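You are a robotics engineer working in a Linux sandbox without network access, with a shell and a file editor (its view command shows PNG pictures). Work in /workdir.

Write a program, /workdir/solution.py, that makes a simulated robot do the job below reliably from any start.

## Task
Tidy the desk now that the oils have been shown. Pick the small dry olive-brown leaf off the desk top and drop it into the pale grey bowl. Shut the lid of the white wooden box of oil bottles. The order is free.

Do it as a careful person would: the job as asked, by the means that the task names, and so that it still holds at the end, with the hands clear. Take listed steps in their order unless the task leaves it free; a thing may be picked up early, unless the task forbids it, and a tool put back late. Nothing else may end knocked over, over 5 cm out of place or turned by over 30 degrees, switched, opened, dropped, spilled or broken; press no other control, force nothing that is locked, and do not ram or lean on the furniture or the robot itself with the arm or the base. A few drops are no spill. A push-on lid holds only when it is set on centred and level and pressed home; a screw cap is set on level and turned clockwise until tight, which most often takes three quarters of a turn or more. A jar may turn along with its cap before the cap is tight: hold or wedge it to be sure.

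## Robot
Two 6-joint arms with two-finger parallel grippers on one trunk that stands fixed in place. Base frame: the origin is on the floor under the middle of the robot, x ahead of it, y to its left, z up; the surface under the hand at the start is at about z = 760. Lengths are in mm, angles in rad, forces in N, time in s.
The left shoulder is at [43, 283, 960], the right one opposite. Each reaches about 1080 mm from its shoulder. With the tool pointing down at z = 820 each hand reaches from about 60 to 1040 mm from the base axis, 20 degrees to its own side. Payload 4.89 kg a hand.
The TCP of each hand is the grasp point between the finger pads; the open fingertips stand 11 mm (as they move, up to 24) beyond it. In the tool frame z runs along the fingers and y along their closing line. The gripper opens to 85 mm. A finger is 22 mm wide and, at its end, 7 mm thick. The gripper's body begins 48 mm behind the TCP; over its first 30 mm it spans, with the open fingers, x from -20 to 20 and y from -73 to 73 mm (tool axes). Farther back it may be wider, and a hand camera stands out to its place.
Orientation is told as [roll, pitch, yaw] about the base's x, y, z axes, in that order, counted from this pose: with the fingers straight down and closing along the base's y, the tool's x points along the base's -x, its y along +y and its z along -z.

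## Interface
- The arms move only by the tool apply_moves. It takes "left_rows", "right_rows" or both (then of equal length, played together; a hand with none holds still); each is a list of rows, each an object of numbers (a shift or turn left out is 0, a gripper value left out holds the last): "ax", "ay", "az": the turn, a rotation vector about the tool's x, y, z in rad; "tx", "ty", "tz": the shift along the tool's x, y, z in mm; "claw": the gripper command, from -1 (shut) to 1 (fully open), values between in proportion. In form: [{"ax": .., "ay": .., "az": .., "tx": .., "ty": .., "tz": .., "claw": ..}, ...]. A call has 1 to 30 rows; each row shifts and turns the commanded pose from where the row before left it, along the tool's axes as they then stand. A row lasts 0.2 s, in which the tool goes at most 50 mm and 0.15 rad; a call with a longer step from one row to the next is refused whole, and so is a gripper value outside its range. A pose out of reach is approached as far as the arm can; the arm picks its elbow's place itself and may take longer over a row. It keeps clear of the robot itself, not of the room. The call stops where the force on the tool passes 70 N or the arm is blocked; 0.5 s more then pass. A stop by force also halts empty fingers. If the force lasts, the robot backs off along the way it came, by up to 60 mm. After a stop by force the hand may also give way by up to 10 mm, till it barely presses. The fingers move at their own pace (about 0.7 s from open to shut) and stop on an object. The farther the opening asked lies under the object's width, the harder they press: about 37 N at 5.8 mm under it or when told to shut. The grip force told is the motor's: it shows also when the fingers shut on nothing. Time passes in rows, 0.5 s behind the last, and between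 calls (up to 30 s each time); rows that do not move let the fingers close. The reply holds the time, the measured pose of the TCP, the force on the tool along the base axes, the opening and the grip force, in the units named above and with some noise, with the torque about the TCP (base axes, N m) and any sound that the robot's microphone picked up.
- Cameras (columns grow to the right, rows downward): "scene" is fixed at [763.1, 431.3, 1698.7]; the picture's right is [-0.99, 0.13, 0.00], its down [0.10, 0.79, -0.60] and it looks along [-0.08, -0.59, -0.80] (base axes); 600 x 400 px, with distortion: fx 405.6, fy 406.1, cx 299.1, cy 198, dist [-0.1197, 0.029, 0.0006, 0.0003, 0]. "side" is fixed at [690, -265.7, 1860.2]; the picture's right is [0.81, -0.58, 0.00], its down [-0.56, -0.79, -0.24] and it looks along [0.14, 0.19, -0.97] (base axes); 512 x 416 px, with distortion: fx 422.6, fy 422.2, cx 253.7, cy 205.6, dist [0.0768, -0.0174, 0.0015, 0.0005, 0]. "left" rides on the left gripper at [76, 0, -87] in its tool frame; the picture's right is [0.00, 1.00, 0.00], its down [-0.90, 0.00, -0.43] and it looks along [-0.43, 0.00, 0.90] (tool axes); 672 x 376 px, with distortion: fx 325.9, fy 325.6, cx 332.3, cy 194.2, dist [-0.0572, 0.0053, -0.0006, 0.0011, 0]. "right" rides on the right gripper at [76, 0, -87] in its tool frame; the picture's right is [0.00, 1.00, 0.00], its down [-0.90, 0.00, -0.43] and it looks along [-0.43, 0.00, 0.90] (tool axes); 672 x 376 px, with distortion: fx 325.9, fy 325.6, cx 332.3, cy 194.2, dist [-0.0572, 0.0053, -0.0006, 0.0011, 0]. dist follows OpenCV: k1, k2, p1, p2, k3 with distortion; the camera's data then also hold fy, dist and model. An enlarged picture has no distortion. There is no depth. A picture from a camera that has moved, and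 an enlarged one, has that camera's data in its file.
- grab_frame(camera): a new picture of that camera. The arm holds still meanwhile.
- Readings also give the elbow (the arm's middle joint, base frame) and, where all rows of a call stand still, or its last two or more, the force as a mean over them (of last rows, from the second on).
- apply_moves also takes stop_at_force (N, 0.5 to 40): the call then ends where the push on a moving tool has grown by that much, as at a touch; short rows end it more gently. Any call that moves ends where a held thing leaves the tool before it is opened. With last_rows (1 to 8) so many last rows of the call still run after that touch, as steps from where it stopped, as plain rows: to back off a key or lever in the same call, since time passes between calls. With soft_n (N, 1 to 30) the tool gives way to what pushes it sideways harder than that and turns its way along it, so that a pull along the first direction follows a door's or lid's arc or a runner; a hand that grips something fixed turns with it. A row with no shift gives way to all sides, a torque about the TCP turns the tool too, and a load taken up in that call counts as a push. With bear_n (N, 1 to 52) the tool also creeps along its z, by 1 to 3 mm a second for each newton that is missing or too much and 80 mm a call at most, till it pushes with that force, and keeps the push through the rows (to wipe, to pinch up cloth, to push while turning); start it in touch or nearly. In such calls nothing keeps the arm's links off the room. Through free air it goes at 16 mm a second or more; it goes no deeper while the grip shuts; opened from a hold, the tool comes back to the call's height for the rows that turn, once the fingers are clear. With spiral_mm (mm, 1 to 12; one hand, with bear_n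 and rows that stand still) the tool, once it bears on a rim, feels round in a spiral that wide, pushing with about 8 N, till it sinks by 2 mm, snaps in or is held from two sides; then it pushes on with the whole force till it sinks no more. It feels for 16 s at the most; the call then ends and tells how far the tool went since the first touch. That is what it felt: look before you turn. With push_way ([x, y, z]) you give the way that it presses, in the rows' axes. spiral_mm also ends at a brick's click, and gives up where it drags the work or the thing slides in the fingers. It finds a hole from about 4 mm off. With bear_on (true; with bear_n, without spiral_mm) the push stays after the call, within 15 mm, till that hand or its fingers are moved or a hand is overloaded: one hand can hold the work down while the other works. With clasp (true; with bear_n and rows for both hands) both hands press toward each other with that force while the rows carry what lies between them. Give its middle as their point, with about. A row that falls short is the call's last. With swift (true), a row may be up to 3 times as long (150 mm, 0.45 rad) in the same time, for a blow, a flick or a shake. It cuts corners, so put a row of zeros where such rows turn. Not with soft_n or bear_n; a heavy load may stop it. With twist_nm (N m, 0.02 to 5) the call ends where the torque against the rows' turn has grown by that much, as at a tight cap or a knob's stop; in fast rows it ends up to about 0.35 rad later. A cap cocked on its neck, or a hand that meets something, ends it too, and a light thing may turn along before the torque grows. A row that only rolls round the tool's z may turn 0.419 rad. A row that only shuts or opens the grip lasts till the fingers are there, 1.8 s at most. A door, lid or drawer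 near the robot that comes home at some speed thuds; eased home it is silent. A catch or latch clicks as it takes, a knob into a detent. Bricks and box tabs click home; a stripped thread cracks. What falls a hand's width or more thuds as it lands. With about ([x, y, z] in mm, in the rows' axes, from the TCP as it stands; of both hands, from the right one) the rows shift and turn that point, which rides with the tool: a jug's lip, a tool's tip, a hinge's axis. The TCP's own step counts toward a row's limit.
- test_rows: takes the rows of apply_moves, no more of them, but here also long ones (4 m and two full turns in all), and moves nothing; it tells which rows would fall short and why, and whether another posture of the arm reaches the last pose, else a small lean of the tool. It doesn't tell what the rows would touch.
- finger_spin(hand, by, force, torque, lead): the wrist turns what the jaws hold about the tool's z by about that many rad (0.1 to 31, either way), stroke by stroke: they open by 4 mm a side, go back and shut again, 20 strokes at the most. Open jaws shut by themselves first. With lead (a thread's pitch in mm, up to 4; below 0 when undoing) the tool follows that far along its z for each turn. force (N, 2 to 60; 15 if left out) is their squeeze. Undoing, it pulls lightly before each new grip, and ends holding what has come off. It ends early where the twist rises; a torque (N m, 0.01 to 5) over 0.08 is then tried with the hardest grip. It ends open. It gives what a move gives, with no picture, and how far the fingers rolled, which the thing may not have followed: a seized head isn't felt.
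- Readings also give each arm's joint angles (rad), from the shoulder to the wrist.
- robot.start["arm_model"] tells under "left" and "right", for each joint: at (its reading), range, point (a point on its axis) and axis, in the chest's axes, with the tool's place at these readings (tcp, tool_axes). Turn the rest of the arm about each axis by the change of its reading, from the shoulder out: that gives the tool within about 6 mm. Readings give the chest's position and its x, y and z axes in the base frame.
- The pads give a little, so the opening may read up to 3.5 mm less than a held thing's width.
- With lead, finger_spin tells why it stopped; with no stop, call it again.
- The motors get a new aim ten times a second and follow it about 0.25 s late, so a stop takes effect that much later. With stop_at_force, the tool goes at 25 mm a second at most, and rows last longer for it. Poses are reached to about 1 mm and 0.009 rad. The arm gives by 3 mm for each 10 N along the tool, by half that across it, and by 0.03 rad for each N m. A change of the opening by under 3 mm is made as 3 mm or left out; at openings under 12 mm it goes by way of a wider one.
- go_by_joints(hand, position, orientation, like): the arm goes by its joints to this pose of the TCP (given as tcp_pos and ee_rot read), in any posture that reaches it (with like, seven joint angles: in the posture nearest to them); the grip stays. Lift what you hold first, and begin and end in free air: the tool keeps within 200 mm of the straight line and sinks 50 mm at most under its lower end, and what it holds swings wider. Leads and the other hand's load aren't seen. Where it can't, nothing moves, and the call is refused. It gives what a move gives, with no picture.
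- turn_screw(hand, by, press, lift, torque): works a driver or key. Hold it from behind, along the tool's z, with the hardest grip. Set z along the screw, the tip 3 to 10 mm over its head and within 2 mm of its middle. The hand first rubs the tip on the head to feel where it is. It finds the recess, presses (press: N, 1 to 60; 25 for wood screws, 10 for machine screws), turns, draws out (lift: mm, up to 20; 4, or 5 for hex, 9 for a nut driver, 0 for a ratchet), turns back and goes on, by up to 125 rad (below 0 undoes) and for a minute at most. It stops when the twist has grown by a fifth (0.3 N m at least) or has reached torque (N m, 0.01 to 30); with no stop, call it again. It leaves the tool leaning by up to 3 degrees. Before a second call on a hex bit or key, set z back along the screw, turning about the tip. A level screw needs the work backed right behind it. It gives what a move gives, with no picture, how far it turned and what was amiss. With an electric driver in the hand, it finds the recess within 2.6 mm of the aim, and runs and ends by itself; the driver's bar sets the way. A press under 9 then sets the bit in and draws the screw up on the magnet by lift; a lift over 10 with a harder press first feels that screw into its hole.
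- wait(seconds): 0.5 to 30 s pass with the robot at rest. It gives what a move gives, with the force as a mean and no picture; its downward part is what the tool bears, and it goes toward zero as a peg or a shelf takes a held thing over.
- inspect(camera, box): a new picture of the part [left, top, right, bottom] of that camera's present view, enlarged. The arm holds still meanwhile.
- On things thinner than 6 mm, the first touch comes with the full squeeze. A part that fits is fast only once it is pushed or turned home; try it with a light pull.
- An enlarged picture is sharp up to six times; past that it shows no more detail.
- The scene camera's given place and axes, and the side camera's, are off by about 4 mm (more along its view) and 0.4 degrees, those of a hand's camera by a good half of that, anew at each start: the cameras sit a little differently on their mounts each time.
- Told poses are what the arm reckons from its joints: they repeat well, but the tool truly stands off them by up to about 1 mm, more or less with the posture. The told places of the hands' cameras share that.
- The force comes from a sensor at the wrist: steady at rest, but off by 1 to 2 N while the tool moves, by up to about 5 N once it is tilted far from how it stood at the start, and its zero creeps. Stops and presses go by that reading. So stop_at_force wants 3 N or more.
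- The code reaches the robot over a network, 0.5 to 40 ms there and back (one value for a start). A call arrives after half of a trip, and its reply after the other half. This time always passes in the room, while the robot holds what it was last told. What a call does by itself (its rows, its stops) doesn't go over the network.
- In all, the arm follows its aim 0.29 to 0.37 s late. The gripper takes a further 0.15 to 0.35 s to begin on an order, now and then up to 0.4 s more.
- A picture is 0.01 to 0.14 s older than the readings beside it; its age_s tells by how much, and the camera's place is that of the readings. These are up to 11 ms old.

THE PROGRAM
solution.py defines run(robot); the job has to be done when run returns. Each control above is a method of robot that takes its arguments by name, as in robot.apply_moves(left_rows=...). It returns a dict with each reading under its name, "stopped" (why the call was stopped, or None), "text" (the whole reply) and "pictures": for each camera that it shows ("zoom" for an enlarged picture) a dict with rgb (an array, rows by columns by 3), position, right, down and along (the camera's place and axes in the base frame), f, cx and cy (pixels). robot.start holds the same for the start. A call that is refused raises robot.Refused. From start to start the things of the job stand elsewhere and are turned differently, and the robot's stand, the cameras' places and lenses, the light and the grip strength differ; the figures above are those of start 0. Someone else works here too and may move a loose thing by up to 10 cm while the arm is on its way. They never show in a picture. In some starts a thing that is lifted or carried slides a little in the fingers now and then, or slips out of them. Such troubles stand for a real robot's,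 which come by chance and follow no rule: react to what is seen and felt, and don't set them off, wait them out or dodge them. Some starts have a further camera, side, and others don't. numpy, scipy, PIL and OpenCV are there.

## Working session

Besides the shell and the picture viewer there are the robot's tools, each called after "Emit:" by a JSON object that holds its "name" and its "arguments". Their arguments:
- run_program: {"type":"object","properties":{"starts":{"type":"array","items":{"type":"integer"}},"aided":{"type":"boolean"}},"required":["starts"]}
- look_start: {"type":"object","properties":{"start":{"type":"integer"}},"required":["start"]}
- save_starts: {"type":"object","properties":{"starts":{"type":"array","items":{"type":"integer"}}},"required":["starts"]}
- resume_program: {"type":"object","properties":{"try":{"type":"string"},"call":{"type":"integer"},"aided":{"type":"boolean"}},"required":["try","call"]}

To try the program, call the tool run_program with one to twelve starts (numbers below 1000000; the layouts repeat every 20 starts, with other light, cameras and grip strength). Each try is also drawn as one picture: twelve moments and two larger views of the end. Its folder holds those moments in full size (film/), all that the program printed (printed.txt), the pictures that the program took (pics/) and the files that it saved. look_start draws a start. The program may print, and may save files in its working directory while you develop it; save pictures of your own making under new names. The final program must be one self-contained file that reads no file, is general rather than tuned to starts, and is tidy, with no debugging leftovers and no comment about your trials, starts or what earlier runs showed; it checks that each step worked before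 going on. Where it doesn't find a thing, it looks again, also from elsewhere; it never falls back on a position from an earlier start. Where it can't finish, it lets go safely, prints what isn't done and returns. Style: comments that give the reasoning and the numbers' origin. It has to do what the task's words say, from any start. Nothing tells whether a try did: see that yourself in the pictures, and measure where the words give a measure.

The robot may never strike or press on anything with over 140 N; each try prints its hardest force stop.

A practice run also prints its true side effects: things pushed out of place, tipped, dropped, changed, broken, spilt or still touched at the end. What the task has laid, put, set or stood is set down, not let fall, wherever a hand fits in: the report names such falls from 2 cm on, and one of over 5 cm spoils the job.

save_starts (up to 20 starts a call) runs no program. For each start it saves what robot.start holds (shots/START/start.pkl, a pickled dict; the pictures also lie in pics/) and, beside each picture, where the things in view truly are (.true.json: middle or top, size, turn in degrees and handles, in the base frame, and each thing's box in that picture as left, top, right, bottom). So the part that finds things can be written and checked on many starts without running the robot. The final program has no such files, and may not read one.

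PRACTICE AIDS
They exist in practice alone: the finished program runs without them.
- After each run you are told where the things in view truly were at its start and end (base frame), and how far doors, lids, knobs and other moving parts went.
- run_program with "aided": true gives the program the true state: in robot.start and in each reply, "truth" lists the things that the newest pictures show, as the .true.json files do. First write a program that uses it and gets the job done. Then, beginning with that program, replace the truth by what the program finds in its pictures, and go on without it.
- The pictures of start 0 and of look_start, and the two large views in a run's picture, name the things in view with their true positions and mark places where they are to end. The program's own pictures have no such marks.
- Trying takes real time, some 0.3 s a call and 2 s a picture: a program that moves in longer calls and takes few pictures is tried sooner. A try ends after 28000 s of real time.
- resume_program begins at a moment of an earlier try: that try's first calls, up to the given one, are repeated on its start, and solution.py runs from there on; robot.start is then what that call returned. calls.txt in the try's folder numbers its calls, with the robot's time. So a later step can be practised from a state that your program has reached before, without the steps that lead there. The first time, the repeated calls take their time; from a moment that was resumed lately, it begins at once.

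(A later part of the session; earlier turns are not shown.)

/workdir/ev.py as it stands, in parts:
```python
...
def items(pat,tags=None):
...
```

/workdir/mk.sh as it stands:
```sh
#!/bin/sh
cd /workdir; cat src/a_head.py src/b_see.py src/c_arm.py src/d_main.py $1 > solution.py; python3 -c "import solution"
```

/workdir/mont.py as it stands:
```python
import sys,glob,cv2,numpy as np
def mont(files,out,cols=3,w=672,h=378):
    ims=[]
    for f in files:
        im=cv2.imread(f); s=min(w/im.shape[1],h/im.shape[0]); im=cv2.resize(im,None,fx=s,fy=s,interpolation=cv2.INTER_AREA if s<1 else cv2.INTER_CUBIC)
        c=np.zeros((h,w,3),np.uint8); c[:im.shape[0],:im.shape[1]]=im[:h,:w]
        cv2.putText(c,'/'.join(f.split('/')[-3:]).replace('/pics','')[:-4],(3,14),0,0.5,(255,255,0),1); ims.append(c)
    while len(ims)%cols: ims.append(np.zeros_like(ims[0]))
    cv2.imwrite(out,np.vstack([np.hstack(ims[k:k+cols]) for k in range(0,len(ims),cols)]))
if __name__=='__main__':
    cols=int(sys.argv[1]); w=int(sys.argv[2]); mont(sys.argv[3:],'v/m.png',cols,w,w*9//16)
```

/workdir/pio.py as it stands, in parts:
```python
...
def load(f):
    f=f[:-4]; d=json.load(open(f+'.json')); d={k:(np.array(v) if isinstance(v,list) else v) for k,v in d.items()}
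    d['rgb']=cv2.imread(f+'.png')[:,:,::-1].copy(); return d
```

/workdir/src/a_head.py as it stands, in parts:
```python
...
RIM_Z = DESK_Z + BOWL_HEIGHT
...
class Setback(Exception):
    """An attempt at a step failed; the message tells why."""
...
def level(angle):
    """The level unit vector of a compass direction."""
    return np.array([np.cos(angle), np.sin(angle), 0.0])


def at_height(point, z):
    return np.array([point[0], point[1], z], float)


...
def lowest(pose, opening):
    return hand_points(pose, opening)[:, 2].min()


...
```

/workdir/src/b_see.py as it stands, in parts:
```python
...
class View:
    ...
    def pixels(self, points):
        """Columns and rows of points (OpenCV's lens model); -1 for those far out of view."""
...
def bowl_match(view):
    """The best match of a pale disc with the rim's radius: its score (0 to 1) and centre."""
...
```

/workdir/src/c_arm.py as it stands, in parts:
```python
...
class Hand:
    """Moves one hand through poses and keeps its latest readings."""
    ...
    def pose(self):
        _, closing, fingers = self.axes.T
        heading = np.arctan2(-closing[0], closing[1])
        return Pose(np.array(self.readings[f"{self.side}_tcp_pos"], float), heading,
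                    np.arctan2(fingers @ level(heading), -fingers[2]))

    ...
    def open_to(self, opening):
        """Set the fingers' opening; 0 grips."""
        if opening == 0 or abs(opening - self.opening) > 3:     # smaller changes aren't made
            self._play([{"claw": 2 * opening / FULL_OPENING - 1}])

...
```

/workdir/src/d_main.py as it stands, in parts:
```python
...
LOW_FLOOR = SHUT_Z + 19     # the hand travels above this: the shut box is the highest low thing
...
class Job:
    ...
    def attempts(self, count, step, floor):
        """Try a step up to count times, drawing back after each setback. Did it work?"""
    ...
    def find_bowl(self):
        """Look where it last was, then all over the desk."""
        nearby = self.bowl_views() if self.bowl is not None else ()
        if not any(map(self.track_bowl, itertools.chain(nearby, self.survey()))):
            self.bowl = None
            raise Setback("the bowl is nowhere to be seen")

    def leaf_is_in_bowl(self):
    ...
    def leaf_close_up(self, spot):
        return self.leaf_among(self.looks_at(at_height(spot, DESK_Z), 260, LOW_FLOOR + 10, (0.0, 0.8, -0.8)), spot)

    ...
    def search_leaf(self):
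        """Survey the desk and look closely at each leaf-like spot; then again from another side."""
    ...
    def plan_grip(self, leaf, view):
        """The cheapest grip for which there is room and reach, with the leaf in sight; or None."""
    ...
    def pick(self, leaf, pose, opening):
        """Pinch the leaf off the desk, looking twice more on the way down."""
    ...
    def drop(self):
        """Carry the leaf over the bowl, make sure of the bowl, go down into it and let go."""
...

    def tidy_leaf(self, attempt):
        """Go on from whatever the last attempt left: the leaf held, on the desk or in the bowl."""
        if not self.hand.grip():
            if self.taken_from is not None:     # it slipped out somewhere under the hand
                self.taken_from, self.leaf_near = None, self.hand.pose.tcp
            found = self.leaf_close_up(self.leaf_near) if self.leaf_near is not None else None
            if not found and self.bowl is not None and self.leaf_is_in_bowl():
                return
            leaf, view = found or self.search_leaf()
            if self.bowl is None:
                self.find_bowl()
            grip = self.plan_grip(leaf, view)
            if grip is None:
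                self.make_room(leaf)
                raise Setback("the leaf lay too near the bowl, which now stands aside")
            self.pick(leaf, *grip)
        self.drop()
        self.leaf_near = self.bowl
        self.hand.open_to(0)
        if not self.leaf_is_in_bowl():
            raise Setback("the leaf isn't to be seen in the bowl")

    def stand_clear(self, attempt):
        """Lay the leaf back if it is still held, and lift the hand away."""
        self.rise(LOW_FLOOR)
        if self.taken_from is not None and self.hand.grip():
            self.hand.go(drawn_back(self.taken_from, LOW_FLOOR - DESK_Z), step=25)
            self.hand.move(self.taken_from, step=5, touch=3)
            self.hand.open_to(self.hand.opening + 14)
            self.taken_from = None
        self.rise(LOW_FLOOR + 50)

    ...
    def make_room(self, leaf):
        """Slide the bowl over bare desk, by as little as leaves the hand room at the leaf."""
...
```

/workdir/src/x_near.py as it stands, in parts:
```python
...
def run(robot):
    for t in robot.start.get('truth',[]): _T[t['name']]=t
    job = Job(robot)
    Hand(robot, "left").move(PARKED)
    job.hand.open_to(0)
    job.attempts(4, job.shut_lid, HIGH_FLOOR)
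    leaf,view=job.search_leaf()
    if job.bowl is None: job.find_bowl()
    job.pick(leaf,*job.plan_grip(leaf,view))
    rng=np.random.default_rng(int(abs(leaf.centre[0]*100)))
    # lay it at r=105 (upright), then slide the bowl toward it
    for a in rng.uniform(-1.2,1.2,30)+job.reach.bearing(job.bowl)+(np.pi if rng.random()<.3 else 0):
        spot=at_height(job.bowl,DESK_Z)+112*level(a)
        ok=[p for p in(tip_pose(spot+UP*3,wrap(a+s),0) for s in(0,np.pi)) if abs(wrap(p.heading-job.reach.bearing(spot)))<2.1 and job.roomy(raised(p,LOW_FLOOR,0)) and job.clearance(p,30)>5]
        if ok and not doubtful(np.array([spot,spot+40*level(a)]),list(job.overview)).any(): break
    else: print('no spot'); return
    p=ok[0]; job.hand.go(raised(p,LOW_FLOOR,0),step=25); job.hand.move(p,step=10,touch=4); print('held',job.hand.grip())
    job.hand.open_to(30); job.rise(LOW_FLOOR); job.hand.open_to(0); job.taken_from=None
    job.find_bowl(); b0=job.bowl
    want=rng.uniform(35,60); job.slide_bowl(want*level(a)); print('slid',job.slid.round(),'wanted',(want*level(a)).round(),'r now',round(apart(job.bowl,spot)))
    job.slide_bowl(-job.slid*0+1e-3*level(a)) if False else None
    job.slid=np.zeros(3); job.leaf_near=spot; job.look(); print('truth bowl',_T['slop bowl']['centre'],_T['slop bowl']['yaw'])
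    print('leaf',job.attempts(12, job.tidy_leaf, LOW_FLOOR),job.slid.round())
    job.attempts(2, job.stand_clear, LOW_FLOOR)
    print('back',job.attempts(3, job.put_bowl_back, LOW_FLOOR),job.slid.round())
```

Emit:
{"name": "run_program", "arguments": {"starts": [26,32,39], "aided": true}}

```text
start 26: the program crashed; ended at 38 s after 21 calls; force stops 0; side effects: slop bowl is still touched; picture: runs/014_start26/film.png
truly, at the start (base frame, mm): dry leaf middle [621.0, -246.0, 762.0], turned -180.0 degrees; slop bowl middle [726.0, -162.0, 794.0], turned 157.0 degrees; oil box lid middle [850.0, 140.0, 883.0], turned to 86.1 degrees (shut 0.0, open 108.0); taro plant middle [715.0, 272.0, 957.0], turned -45.0 degrees; shaker lid middle [609.0, 188.0, 830.0], turned -35.0 degrees; fish food shaker middle [609.0, 188.0, 797.0], turned -35.0 degrees; fish bowl middle [735.0, 268.0, 839.0], turned -45.0 degrees; bottle cap middle [809.0, 111.0, 816.0], turned 0.0 degrees; bottle cap middle [799.0, 80.0, 816.0], turned 3.0 degrees; bottle cap middle [788.0, 49.0, 816.0], turned 15.0 degrees; oil bottle middle [809.0, 111.0, 793.0], turned 0.0 degrees; oil bottle middle [799.0, 80.0, 793.0], turned 3.0 degrees; oil bottle middle [788.0, 49.0, 793.0], turned 15.0 degrees; bottle cap middle [828.0, 71.0, 816.0], turned -39.0 degrees; bottle cap middle [841.0, 106.0, 816.0], turned 19.0 degrees; bottle cap middle [820.0, 35.0, 816.0], turned 10.0 degrees
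truly, at the end (base frame, mm): dry leaf middle [621.0, -246.0, 762.0], turned -180.0 degrees; slop bowl middle [664.0, -179.0, 794.0], turned 158.0 degrees; oil box lid middle [829.0, 71.0, 838.0], turned to -0.0 degrees (shut 0.0, open 108.0); left desk drawer middle [652.0, -67.0, 666.0], slid to 0.0 (shut 0.0, open 330.0); bottle cap middle [788.0, 49.0, 816.0], turned 15.0 degrees; oil bottle middle [788.0, 49.0, 793.0], turned 15.0 degrees; bottle cap middle [820.0, 35.0, 816.0], turned 10.0 degrees; oil bottle middle [820.0, 35.0, 793.0], turned 10.0 degrees; bottle cap middle [851.0, 24.0, 816.0], turned -17.0 degrees; taro plant middle [715.0, 272.0, 957.0], turned -45.0 degrees; oil bottle middle [851.0, 24.0, 793.0], turned -17.0 degrees; bottle cap middle [799.0, 80.0, 816.0], turned 3.0 degrees; framed flower print middle [540.0, 677.0, 1097.0], turned -67.0 degrees; oil bottle middle [799.0, 80.0, 793.0], turned 3.0 degrees; bottle cap middle [828.0, 71.0, 816.0], turned -39.0 degrees; oil bottle middle [828.0, 71.0, 793.0], turned -39.0 degrees
truly, parts that move: oil box lid turns from 0 (shut) to 108 (open) degrees: 86.1 at the start, -0 to 86.1 on the way, -0 at the end; left desk drawer slides from 0 (shut) to 330 (open) mm: 0 at the start, 0 to 0 on the way, 0 at the end
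box yaw -17 lid 85 err [ 1. -1.] lid -1
grip at [ 620. -248.] hd 17 lean 0 askew 20 gap 26
   at [ 620. -247.  851.] t 38.0 w 36.0
Traceback (most recent call last):
  File "solution.py", line 1132, in run
    job.pick(leaf,*job.plan_grip(leaf,view))
    ~~~~~~~~^^^^^^^^^^^^^^^^^^^^^^^^^^^^^^^^
  File "solution.py", line 940, in pick
    self.hand.go(drawn_back(pose, height), step=10, touch=4)
    ~~~~~~~~~~~~^^^^^^^^^^^^^^^^^^^^^^^^^^^^^^^^^^^^^^^^^^^^
  File "solution.py", line 1113, in _g
    try: _go(self,*a,**k)
         ~~~^^^^^^^^^^^^^
  File "solution.py", line 622, in go
    raise Setback(f"the hand was stopped: {stopped}")
<run_path>.Setback: the hand was stopped: stopped in row 6 (right hand): the force on the tool changed by as much as was asked; the commanded pose now lies on the row's line, as far along as the tool got

start 32: the program crashed; ended at 49 s after 27 calls; force stops 0; side effects: none; picture: runs/014_start32/film.png
truly, at the start (base frame, mm): dry leaf middle [666.0, -28.0, 762.0], turned -130.0 degrees; slop bowl middle [782.0, -222.0, 794.0], turned 8.0 degrees; oil box lid middle [886.0, 175.0, 883.0], turned to 86.1 degrees (shut 0.0, open 108.0); taro plant middle [751.0, 307.0, 957.0], turned -45.0 degrees; shaker lid middle [645.0, 223.0, 830.0], turned -35.0 degrees; fish food shaker middle [645.0, 223.0, 797.0], turned -35.0 degrees; fish bowl middle [771.0, 303.0, 839.0], turned -45.0 degrees; bottle cap middle [834.0, 115.0, 816.0], turned 3.0 degrees; bottle cap middle [824.0, 84.0, 816.0], turned 15.0 degrees; bottle cap middle [845.0, 146.0, 816.0], turned 0.0 degrees
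truly, at the end (base frame, mm): dry leaf middle [669.0, -31.0, 762.0], turned -132.0 degrees; slop bowl middle [782.0, -222.0, 794.0], turned 8.0 degrees; oil box lid middle [865.0, 106.0, 838.0], turned to -0.0 degrees (shut 0.0, open 108.0); left desk drawer middle [687.0, -32.0, 666.0], slid to 0.0 (shut 0.0, open 330.0); oil bottle middle [824.0, 84.0, 793.0], turned 15.0 degrees; bottle cap middle [824.0, 84.0, 816.0], turned 15.0 degrees; oil bottle middle [855.0, 70.0, 793.0], turned 10.0 degrees; bottle cap middle [855.0, 70.0, 816.0], turned 10.0 degrees; oil bottle middle [834.0, 115.0, 793.0], turned 3.0 degrees; bottle cap middle [834.0, 115.0, 816.0], turned 3.0 degrees; bottle cap middle [887.0, 59.0, 816.0], turned -17.0 degrees; oil bottle middle [863.0, 106.0, 793.0], turned -39.0 degrees; oil box middle [865.0, 106.0, 791.0], turned -17.0 degrees; bottle cap middle [863.0, 106.0, 816.0], turned -39.0 degrees; oil bottle middle [845.0, 146.0, 793.0], turned 0.0 degrees; bottle cap middle [845.0, 146.0, 816.0], turned 0.0 degrees
truly, parts that move: oil box lid turns from 0 (shut) to 108 (open) degrees: 86.1 at the start, -0 to 86.1 on the way, -0 at the end; left desk drawer slides from 0 (shut) to 330 (open) mm: 0 at the start, 0 to 0 on the way, 0 at the end
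box yaw -17 lid 89 err [1. 1.] lid 3
grip at [667. -29.] hd 46 lean 0 askew 0 gap 77
   at [666. -29. 789.] t 49.4 w 0.0
Traceback (most recent call last):
  File "solution.py", line 1132, in run
    job.pick(leaf,*job.plan_grip(leaf,view))
    ~~~~~~~~^^^^^^^^^^^^^^^^^^^^^^^^^^^^^^^^
  File "solution.py", line 953, in pick
    self.hand.go(raised(self.hand.pose, DESK_Z + 8, opening), step=5)
    ~~~~~~~~~~~~^^^^^^^^^^^^^^^^^^^^^^^^^^^^^^^^^^^^^^^^^^^^^^^^^^^^^
  File "solution.py", line 1113, in _g
    try: _go(self,*a,**k)
         ~~~^^^^^^^^^^^^^
  File "solution.py", line 622, in go
    raise Setback(f"the hand was stopped: {stopped}")
<run_path>.Setback: the hand was stopped: stopped in row 2 (right hand): the held thing left the tool; the commanded pose is now the measured one

start 39: the program ran to its end; ended at 113 s after 68 calls; force stops 0; side effects: none; picture: runs/014_start39/film.png
truly, at the start (base frame, mm): dry leaf middle [670.0, -242.0, 762.0], turned 29.0 degrees; slop bowl middle [762.0, -70.0, 794.0], turned 96.0 degrees; oil box lid middle [886.0, 175.0, 883.0], turned to 86.1 degrees (shut 0.0, open 108.0); taro plant middle [751.0, 307.0, 957.0], turned -45.0 degrees; shaker lid middle [645.0, 223.0, 830.0], turned -35.0 degrees; fish food shaker middle [645.0, 223.0, 797.0], turned -35.0 degrees; fish bowl middle [771.0, 303.0, 839.0], turned -45.0 degrees; framed flower print middle [576.0, 712.0, 1097.0], turned -67.0 degrees; table easel middle [598.0, 721.0, 1065.0], turned -67.0 degrees
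truly, at the end (base frame, mm): dry leaf middle [723.0, -87.0, 770.0], turned 52.0 degrees; slop bowl middle [734.0, -80.0, 794.0], turned 92.0 degrees; oil box lid middle [865.0, 106.0, 838.0], turned to -0.0 degrees (shut 0.0, open 108.0); bottle cap middle [824.0, 84.0, 816.0], turned 15.0 degrees; bottle cap middle [855.0, 70.0, 816.0], turned 10.0 degrees; bottle cap middle [887.0, 59.0, 816.0], turned -17.0 degrees; oil bottle middle [824.0, 84.0, 793.0], turned 15.0 degrees; oil bottle middle [855.0, 70.0, 793.0], turned 10.0 degrees; bottle cap middle [834.0, 115.0, 816.0], turned 3.0 degrees; bottle cap middle [863.0, 106.0, 816.0], turned -39.0 degrees; bottle cap middle [897.0, 96.0, 816.0], turned -4.0 degrees; oil bottle middle [834.0, 115.0, 793.0], turned 3.0 degrees; oil bottle middle [863.0, 106.0, 793.0], turned -39.0 degrees; oil box middle [865.0, 106.0, 791.0], turned -17.0 degrees; bottle cap middle [845.0, 146.0, 816.0], turned 0.0 degrees; oil bottle middle [897.0, 96.0, 793.0], turned -4.0 degrees
truly, parts that move: oil box lid turns from 0 (shut) to 108 (open) degrees: 86.1 at the start, -0 to 86.1 on the way, -0 at the end; left desk drawer slides from 0 (shut) to 330 (open) mm: 0 at the start, 0 to 0 on the way, 0 at the end
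box yaw -17 lid 85 err [ 1. -0.] lid -1
grip at [ 670. -243.] hd 26 lean 0 askew 0 gap 65
held True
slid [-28. -10.   0.] wanted [-56. -16.   0.] r now 87
truth bowl [734.0, -80.0, 794.0] 92.0
grip at [ 652. -109.] hd 14 lean 40 askew 0 gap 13
leaf True [0. 0. 0.]
back True [0. 0. 0.]
```

```bash
cd /workdir && tail -n 8 runs/014_start26/calls.txt | cut -c1-260; echo; tail -n 10 runs/014_start32/calls.txt | cut -c1-260; echo; sed -n 28,48p runs/014_start39/calls.txt | cut -c1-260; python3 - <<'E'
import json
for l in json.load(open('/workdir/runs/014_start26/log.json')): print(l['tag'],l['tcp'],l['slop bowl']['centre'],l['dry leaf']['centre'])
E
python3 mont.py 2 672 $(ls runs/014_start26/pics/*right.png | tail -n 2) $(ls runs/014_start32/pics/*right.png | tail -n 2)
```

```text
14 30.0 s apply_moves
15 30.1 s grab_frame
16 32.9 s apply_moves
17 32.9 s grab_frame
18 34.5 s apply_moves
19 35.3 s apply_moves
20 35.4 s grab_frame
21 38.0 s apply_moves

18 36.3 s apply_moves
19 37.4 s apply_moves
20 37.4 s grab_frame
21 41.5 s apply_moves
22 41.5 s grab_frame
23 43.1 s apply_moves
24 44.9 s apply_moves
25 45.8 s apply_moves
26 48.0 s apply_moves
27 49.4 s apply_moves

28 49.9 s apply_moves
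29 51.8 s apply_moves
30 56.6 s apply_moves
31 57.5 s apply_moves
32 58.8 s apply_moves
33 60.9 s apply_moves
34 62.4 s apply_moves
35 63.9 s apply_moves
36 63.9 s grab_frame
37 65.3 s apply_moves
38 65.3 s grab_frame
39 69.4 s apply_moves
40 73.7 s apply_moves
41 76.0 s apply_moves
42 77.5 s apply_moves
43 77.5 s grab_frame
44 77.6 s grab_frame
45 78.5 s apply_moves
46 80.0 s apply_moves
47 80.0 s grab_frame
48 82.0 s apply_moves
measure_box [810.2, 10.1, 1103.6] [726.0, -162.0, 794.0] [621.0, -246.0, 762.0]
measure_box [788.0, 22.5, 1103.8] [726.0, -162.0, 794.0] [621.0, -246.0, 762.0]
shut_lid [789.1, 20.1, 1103.2] [726.0, -162.0, 794.0] [621.0, -246.0, 762.0]
survey [701.9, -388.0, 1143.1] [726.0, -162.0, 794.0] [621.0, -246.0, 762.0]
leaf_close_up [620.4, -250.9, 919.0] [726.0, -162.0, 794.0] [621.0, -246.0, 762.0]
pick [620.1, -247.2, 889.4] [726.0, -162.0, 794.0] [621.0, -246.0, 762.0]
```

View /workdir/v/m.png

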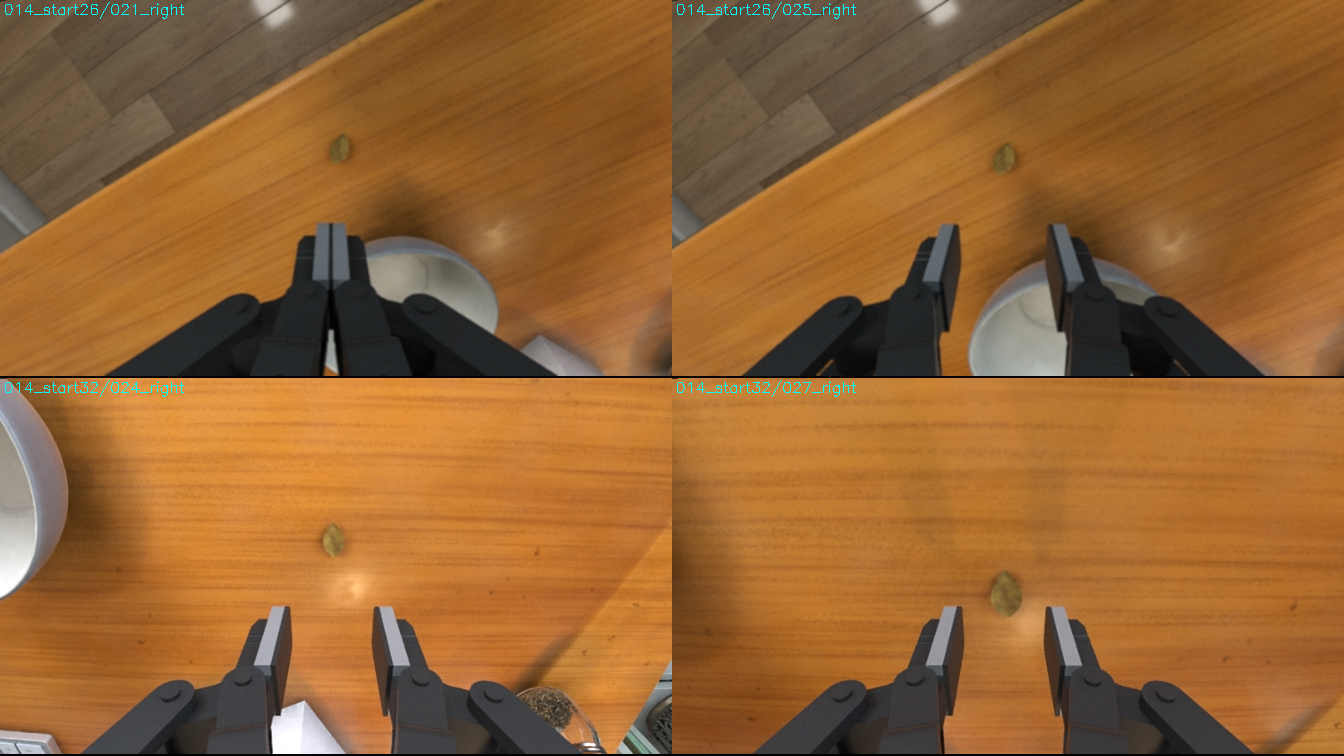

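```bash
cd /workdir && cat >> src/z_dev.py <<'E'
_play=Hand._play
def _pl(self,rows,**o):
    s=_play(self,rows,**o); r=self.readings
    tag='/'.join(f.function for f in _insp.stack()[1:5] if f.function not in('_g','_pl','move','go','attempts','<genexpr>'))
    open('trace.txt','a').write('%6.1f %-28s tcp %s hd %.0f ln %.0f low %.1f w %.1f g %.0f F %s %s %s\n'%(r['time_s'],tag,self.pose.tcp.round(1),np.degrees(self.pose.heading),np.degrees(self.pose.lean),lowest(self.pose,self.opening)-760,self.opening,r['right_gripper_force'],r['right_contact_force'],(s or '')[:60],r.get('sound','') or ''))
    return s
Hand._play=_pl
E
python3 - <<'E'
import sys; sys.path.insert(0,'/workdir')
from ev import *
from PIL import Image
ims=[]
for name,v,T in list(items('014_start26'))[-2:]:
    im=v.rgb.astype(np.uint8).copy(); print(name,bowl_match(v))
    for c,col in(((726,-162),(0,255,0)),((664,-179),(255,0,255))):
        for q in v.pixels(np.array([at_height(c,RIM_Z)+75*level(a) for a in np.linspace(0,6.3,60)])): cv2.circle(im,(int(q[0]),int(q[1])),1,col,-1)
    ims.append(im)
Image.fromarray(np.hstack(ims)).save('v/m.png')
E
```

```text
014_start26/021_right leaf_close_up (np.float32(0.3841309), array([ 719.09064366, -171.57796948,  828.        ]))
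014_start26/025_right pick (np.float32(0.18730713), array([ 503.59055118, -322.51632472,  828.        ]))
```

View /workdir/v/m.png

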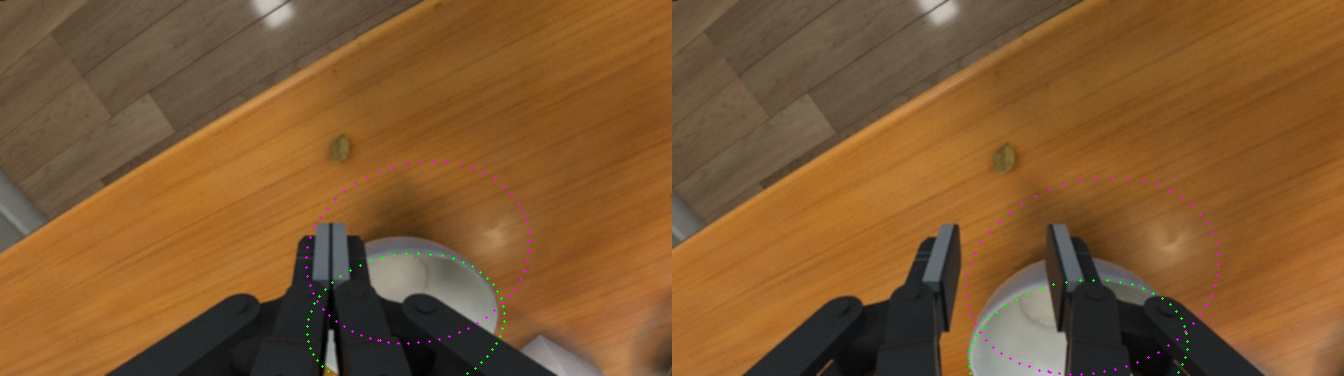

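```bash
cd /workdir && python3 - <<'E'
def sub(f,a,b):
    s=open(f).read(); assert s.count(a)==1,(f,a,s.count(a)); open(f,'w').write(s.replace(a,b))
def between(f,a,b,new):
    s=open(f).read(); i=s.index(a); j=s.index(b,i); open(f,'w').write(s[:i]+new+s[j:])
D='src/d_main.py'
between(D,'    def tidy_leaf','    def stand_clear','''    def find_leaf(self):
        """The leaf on the desk and a close view of it; None if it lies in the bowl."""
        if self.taken_from is not None:     # it slipped out somewhere under the hand
            self.taken_from, self.leaf_near = None, self.hand.pose.tcp
        if self.bowl is not None and self.leaf_is_in_bowl():    # this also checks the bowl's place
            return None
        found = self.leaf_close_up(self.leaf_near) if self.leaf_near is not None else None
        found = found or self.search_leaf()
        if self.bowl is None:
            self.find_bowl()
        return found

    def tidy_leaf(self, attempt):
        """Go on from whatever the last attempt left: the leaf held, on the desk or in the bowl."""
        if not self.hand.grip():
            found = self.find_leaf()
            if found is None:
                return
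            leaf, view = found
            grip = self.plan_grip(leaf, view)
            if grip is None:
                self.make_room(leaf)
                raise Setback("the leaf lay too near the bowl, which now stands aside")
            self.pick(leaf, *grip)
        self.drop()
        self.leaf_near = self.bowl
        self.hand.open_to(0)
        if not self.leaf_is_in_bowl():
            raise Setback("the leaf isn't to be seen in the bowl")

''')
X='src/x_near.py'
between(X,'    leaf,view=job.search_leaf()','    rng=','''    got=[]
    def first(attempt):
        job.hand.open_to(0); leaf,view=job.find_leaf(); got.append(leaf); g=job.plan_grip(leaf,view)
        if g is None: job.make_room(leaf); raise Setback('made room')
        job.pick(leaf,*g)
    job.attempts(5,first,LOW_FLOOR); leaf=got[-1]
''')
E
./mk.sh "src/z_dev.py src/x_near.py"
```

```text
(no output)
```

Emit:
{"name": "run_program", "arguments": {"starts": [26,32,39], "aided": true}}

```text
start 26: the program ran to its end; ended at 295 s after 205 calls; force stops 1, the hardest at 70 N; side effects: none; picture: runs/015_start26/film.png
truly, at the start (base frame, mm): dry leaf middle [621.0, -246.0, 762.0], turned -180.0 degrees; slop bowl middle [726.0, -162.0, 794.0], turned 157.0 degrees; oil box lid middle [850.0, 140.0, 883.0], turned to 86.1 degrees (shut 0.0, open 108.0); taro plant middle [715.0, 272.0, 957.0], turned -45.0 degrees; shaker lid middle [609.0, 188.0, 830.0], turned -35.0 degrees; fish food shaker middle [609.0, 188.0, 797.0], turned -35.0 degrees; fish bowl middle [735.0, 268.0, 839.0], turned -45.0 degrees; bottle cap middle [809.0, 111.0, 816.0], turned 0.0 degrees; bottle cap middle [799.0, 80.0, 816.0], turned 3.0 degrees; bottle cap middle [788.0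, 49.0, 816.0], turned 15.0 degrees; oil bottle middle [809.0, 111.0, 793.0], turned 0.0 degrees; oil bottle middle [799.0, 80.0, 793.0], turned 3.0 degrees; oil bottle middle [788.0, 49.0, 793.0], turned 15.0 degrees; bottle cap middle [828.0, 71.0, 816.0], turned -39.0 degrees; bottle cap middle [841.0, 106.0, 816.0], turned 19.0 degrees; bottle cap middle [820.0, 35.0, 816.0], turned 10.0 degrees
truly, at the end (base frame, mm): dry leaf middle [899.0, -143.0, 762.0], turned 139.0 degrees; slop bowl middle [815.0, -121.0, 794.0], turned 153.0 degrees; oil box lid middle [829.0, 71.0, 838.0], turned to -0.0 degrees (shut 0.0, open 108.0); bottle cap middle [851.0, 24.0, 816.0], turned -17.0 degrees; bottle cap middle [820.0, 35.0, 816.0], turned 10.0 degrees; bottle cap middle [788.0, 49.0, 816.0], turned 15.0 degrees; oil bottle middle [851.0, 24.0, 793.0], turned -17.0 degrees; oil bottle middle [820.0, 35.0, 793.0], turned 10.0 degrees; bottle cap middle [862.0, 61.0, 816.0], turned -4.0 degrees; bottle cap middle [828.0, 71.0, 816.0], turned -39.0 degrees; bottle cap middle [799.0, 80.0, 816.0], turned 3.0 degrees; oil bottle middle [862.0, 61.0, 793.0], turned -4.0 degrees; oil box middle [829.0, 71.0, 791.0], turned -17.0 degrees; bottle cap middle [874.0, 97.0, 816.0], turned 27.0 degrees; bottle cap middle [841.0, 106.0, 816.0], turned 19.0 degrees; bottle cap middle [809.0, 111.0, 816.0], turned 0.0 degrees
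truly, parts that move: oil box lid turns from 0 (shut) to 108 (open) degrees: 86.1 at the start, -0 to 86.1 on the way, -0 at the end; left desk drawer slides from 0 (shut) to 330 (open) mm: 0 at the start, 0 to 0 on the way, 0 at the end; ctrl key slides from 0 (shut) to 2 (open) mm: -0 at the start, -0 to -0 on the way, -0 at the end; fn key slides from 0 (shut) to 2 (open) mm: -0 at the start, -0 to -0 on the way, -0 at the end; shift key slides from 0 (shut) to 2 (open) mm: -0 at the start, -0 to -0 on the way, -0 at the end; alt key slides from 0 (shut) to 2 (open) mm: -0 at the start, -0 to -0 on the way, -0 at the end; caps key slides from 0 (shut) to 2 (open) mm: -0 at the start, -0 to -0 on the way, -0 at the end; letter z key slides from 0 (shut) to 2 (open) mm: -0 at the start, -0 to -0 on the way, -0 at the end
box yaw -17 lid 85 err [ 2. -1.] lid -1
grip at [ 620. -247.] hd 17 lean 0 askew 20 gap 28
first, attempt 1: the fingers shut on nothing
grip at [ 621. -247.] hd -10 lean 0 askew -30 gap 82
held True
slid [23. -5.  0.] wanted [43. -8.  0.] r now 86
truth bowl [823.0, -127.0, 794.0] 157.0
tidy_leaf, attempt 1: the leaf lay too near the bowl, which now stands aside
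grip at [ 900. -147.] hd 139 lean 0 askew -30 gap 7
tidy_leaf, attempt 2: the bowl has been moved
tidy_leaf, attempt 3: the bowl has been moved
tidy_leaf, attempt 4: the bowl has been moved
tidy_leaf, attempt 5: the bowl has been moved
tidy_leaf, attempt 6: the bowl has been moved
tidy_leaf, attempt 7: the bowl has been moved
tidy_leaf, attempt 8: the bowl has been moved
tidy_leaf, attempt 9: the bowl has been moved
tidy_leaf, attempt 10: the bowl has been moved
tidy_leaf, attempt 11: the bowl has been moved
tidy_leaf, attempt 12: the bowl has been moved
leaf False [-25.  22.   0.]
back True [-11.   8.   0.]

start 32: the program ran to its end; ended at 123 s after 75 calls; force stops 0; side effects: none; picture: runs/015_start32/film.png
truly, at the start (base frame, mm): dry leaf middle [666.0, -28.0, 762.0], turned -130.0 degrees; slop bowl middle [782.0, -222.0, 794.0], turned 8.0 degrees; oil box lid middle [886.0, 175.0, 883.0], turned to 86.1 degrees (shut 0.0, open 108.0); taro plant middle [751.0, 307.0, 957.0], turned -45.0 degrees; shaker lid middle [645.0, 223.0, 830.0], turned -35.0 degrees; fish food shaker middle [645.0, 223.0, 797.0], turned -35.0 degrees; fish bowl middle [771.0, 303.0, 839.0], turned -45.0 degrees; bottle cap middle [834.0, 115.0, 816.0], turned 3.0 degrees; bottle cap middle [824.0, 84.0, 816.0], turned 15.0 degrees; bottle cap middle [845.0, 146.0, 816.0], turned 0.0 degrees
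truly, at the end (base frame, mm): dry leaf middle [800.0, -195.0, 770.0], turned -151.0 degrees; slop bowl middle [789.0, -199.0, 794.0], turned 13.0 degrees; oil box lid middle [865.0, 106.0, 838.0], turned to -0.0 degrees (shut 0.0, open 108.0); bottle cap middle [887.0, 59.0, 816.0], turned -17.0 degrees; bottle cap middle [855.0, 70.0, 816.0], turned 10.0 degrees; bottle cap middle [824.0, 84.0, 816.0], turned 15.0 degrees; oil bottle middle [855.0, 70.0, 793.0], turned 10.0 degrees; oil bottle middle [824.0, 84.0, 793.0], turned 15.0 degrees; ctrl key middle [1052.0, -86.0, 771.0], slid to -0.0 (shut 0.0, open 2.0); bottle cap middle [897.0, 96.0, 816.0], turned -4.0 degrees; bottle cap middle [863.0, 106.0, 816.0], turned -39.0 degrees; bottle cap middle [834.0, 115.0, 816.0], turned 3.0 degrees; fn key middle [1071.0, -105.0, 771.0], slid to -0.0 (shut 0.0, open 2.0); left desk drawer middle [687.0, -32.0, 666.0], slid to 0.0 (shut 0.0, open 330.0); oil bottle middle [863.0, 106.0, 793.0], turned -39.0 degrees; alt key middle [1088.0, -123.0, 771.0], slid to -0.0 (shut 0.0, open 2.0)
truly, parts that move: oil box lid turns from 0 (shut) to 108 (open) degrees: 86.1 at the start, -0 to 86.1 on the way, -0 at the end; left desk drawer slides from 0 (shut) to 330 (open) mm: 0 at the start, 0 to 0 on the way, 0 at the end; ctrl key slides from 0 (shut) to 2 (open) mm: -0 at the start, -0 to -0 on the way, -0 at the end; fn key slides from 0 (shut) to 2 (open) mm: -0 at the start, -0 to -0 on the way, -0 at the end; alt key slides from 0 (shut) to 2 (open) mm: -0 at the start, -0 to -0 on the way, -0 at the end; shift key slides from 0 (shut) to 2 (open) mm: -0 at the start, -0 to -0 on the way, -0 at the end
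box yaw -17 lid 85 err [1. 1.] lid -1
grip at [667. -29.] hd 45 lean 0 askew 0 gap 70
held False
slid [ 8. 23.  0.] wanted [ 7. 57.  0.] r now 96
truth bowl [789.0, -199.0, 794.0] 13.0
grip at [ 797. -107.] hd 90 lean -30 askew 10 gap 17
leaf True [0. 0. 0.]
back True [0. 0. 0.]

start 39: the program ran to its end; ended at 261 s after 172 calls; force stops 0; side effects: none; picture: runs/015_start39/film.png
truly, at the start (base frame, mm): dry leaf middle [670.0, -242.0, 762.0], turned 29.0 degrees; slop bowl middle [762.0, -70.0, 794.0], turned 96.0 degrees; oil box lid middle [886.0, 175.0, 883.0], turned to 86.1 degrees (shut 0.0, open 108.0); taro plant middle [751.0, 307.0, 957.0], turned -45.0 degrees; shaker lid middle [645.0, 223.0, 830.0], turned -35.0 degrees; fish food shaker middle [645.0, 223.0, 797.0], turned -35.0 degrees; fish bowl middle [771.0, 303.0, 839.0], turned -45.0 degrees; framed flower print middle [576.0, 712.0, 1097.0], turned -67.0 degrees; table easel middle [598.0, 721.0, 1065.0], turned -67.0 degrees
truly, at the end (base frame, mm): dry leaf middle [794.0, -67.0, 770.0], turned 29.0 degrees; slop bowl middle [789.0, -69.0, 794.0], turned 86.0 degrees; oil box lid middle [865.0, 106.0, 838.0], turned to -0.0 degrees (shut 0.0, open 108.0); bottle cap middle [834.0, 115.0, 816.0], turned 3.0 degrees; bottle cap middle [863.0, 106.0, 816.0], turned -39.0 degrees; bottle cap middle [897.0, 96.0, 816.0], turned -4.0 degrees; oil box middle [865.0, 106.0, 791.0], turned -17.0 degrees; bottle cap middle [845.0, 146.0, 816.0], turned 0.0 degrees; oil bottle middle [897.0, 96.0, 793.0], turned -4.0 degrees; bottle cap middle [877.0, 141.0, 816.0], turned 19.0 degrees; bottle cap middle [909.0, 132.0, 816.0], turned 27.0 degrees;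 oil bottle middle [877.0, 141.0, 793.0], turned 19.0 degrees; left desk drawer middle [687.0, -32.0, 666.0], slid to 0.0 (shut 0.0, open 330.0); shaker lid middle [645.0, 223.0, 830.0], turned -35.0 degrees; fish food shaker middle [645.0, 223.0, 797.0], turned -35.0 degrees; ctrl key middle [1052.0, -86.0, 771.0], slid to -0.0 (shut 0.0, open 2.0)
truly, parts that move: oil box lid turns from 0 (shut) to 108 (open) degrees: 86.1 at the start, -0 to 86.1 on the way, -0 at the end; left desk drawer slides from 0 (shut) to 330 (open) mm: 0 at the start, 0 to 0 on the way, 0 at the end; ctrl key slides from 0 (shut) to 2 (open) mm: -0 at the start, -0 to -0 on the way, -0 at the end; fn key slides from 0 (shut) to 2 (open) mm: -0 at the start, -0 to -0 on the way, -0 at the end; shift key slides from 0 (shut) to 2 (open) mm: -0 at the start, -0 to -0 on the way, -0 at the end; caps key slides from 0 (shut) to 2 (open) mm: -0 at the start, -0 to -0 on the way, -0 at the end; alt key slides from 0 (shut) to 2 (open) mm: -0 at the start, -0 to -0 on the way, -0 at the end; letter z key slides from 0 (shut) to 2 (open) mm: -0 at the start, -0 to -0 on the way, -0 at the end
box yaw -17 lid 85 err [ 1. -1.] lid -1
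grip at [ 670. -243.] hd 26 lean 0 askew 0 gap 65
held True
slid [38. -2.  0.] wanted [51. -3.  0.] r now 71
truth bowl [800.0, -73.0, 794.0] 97.0
tidy_leaf, attempt 1: the leaf lay too near the bowl, which now stands aside
tidy_leaf, attempt 2: the leaf lay too near the bowl, which now stands aside
grip at [871. -84.] hd 15 lean 0 askew 20 gap 14
leaf True [-46.  15.   0.]
back True [-11.   4.   0.]
```

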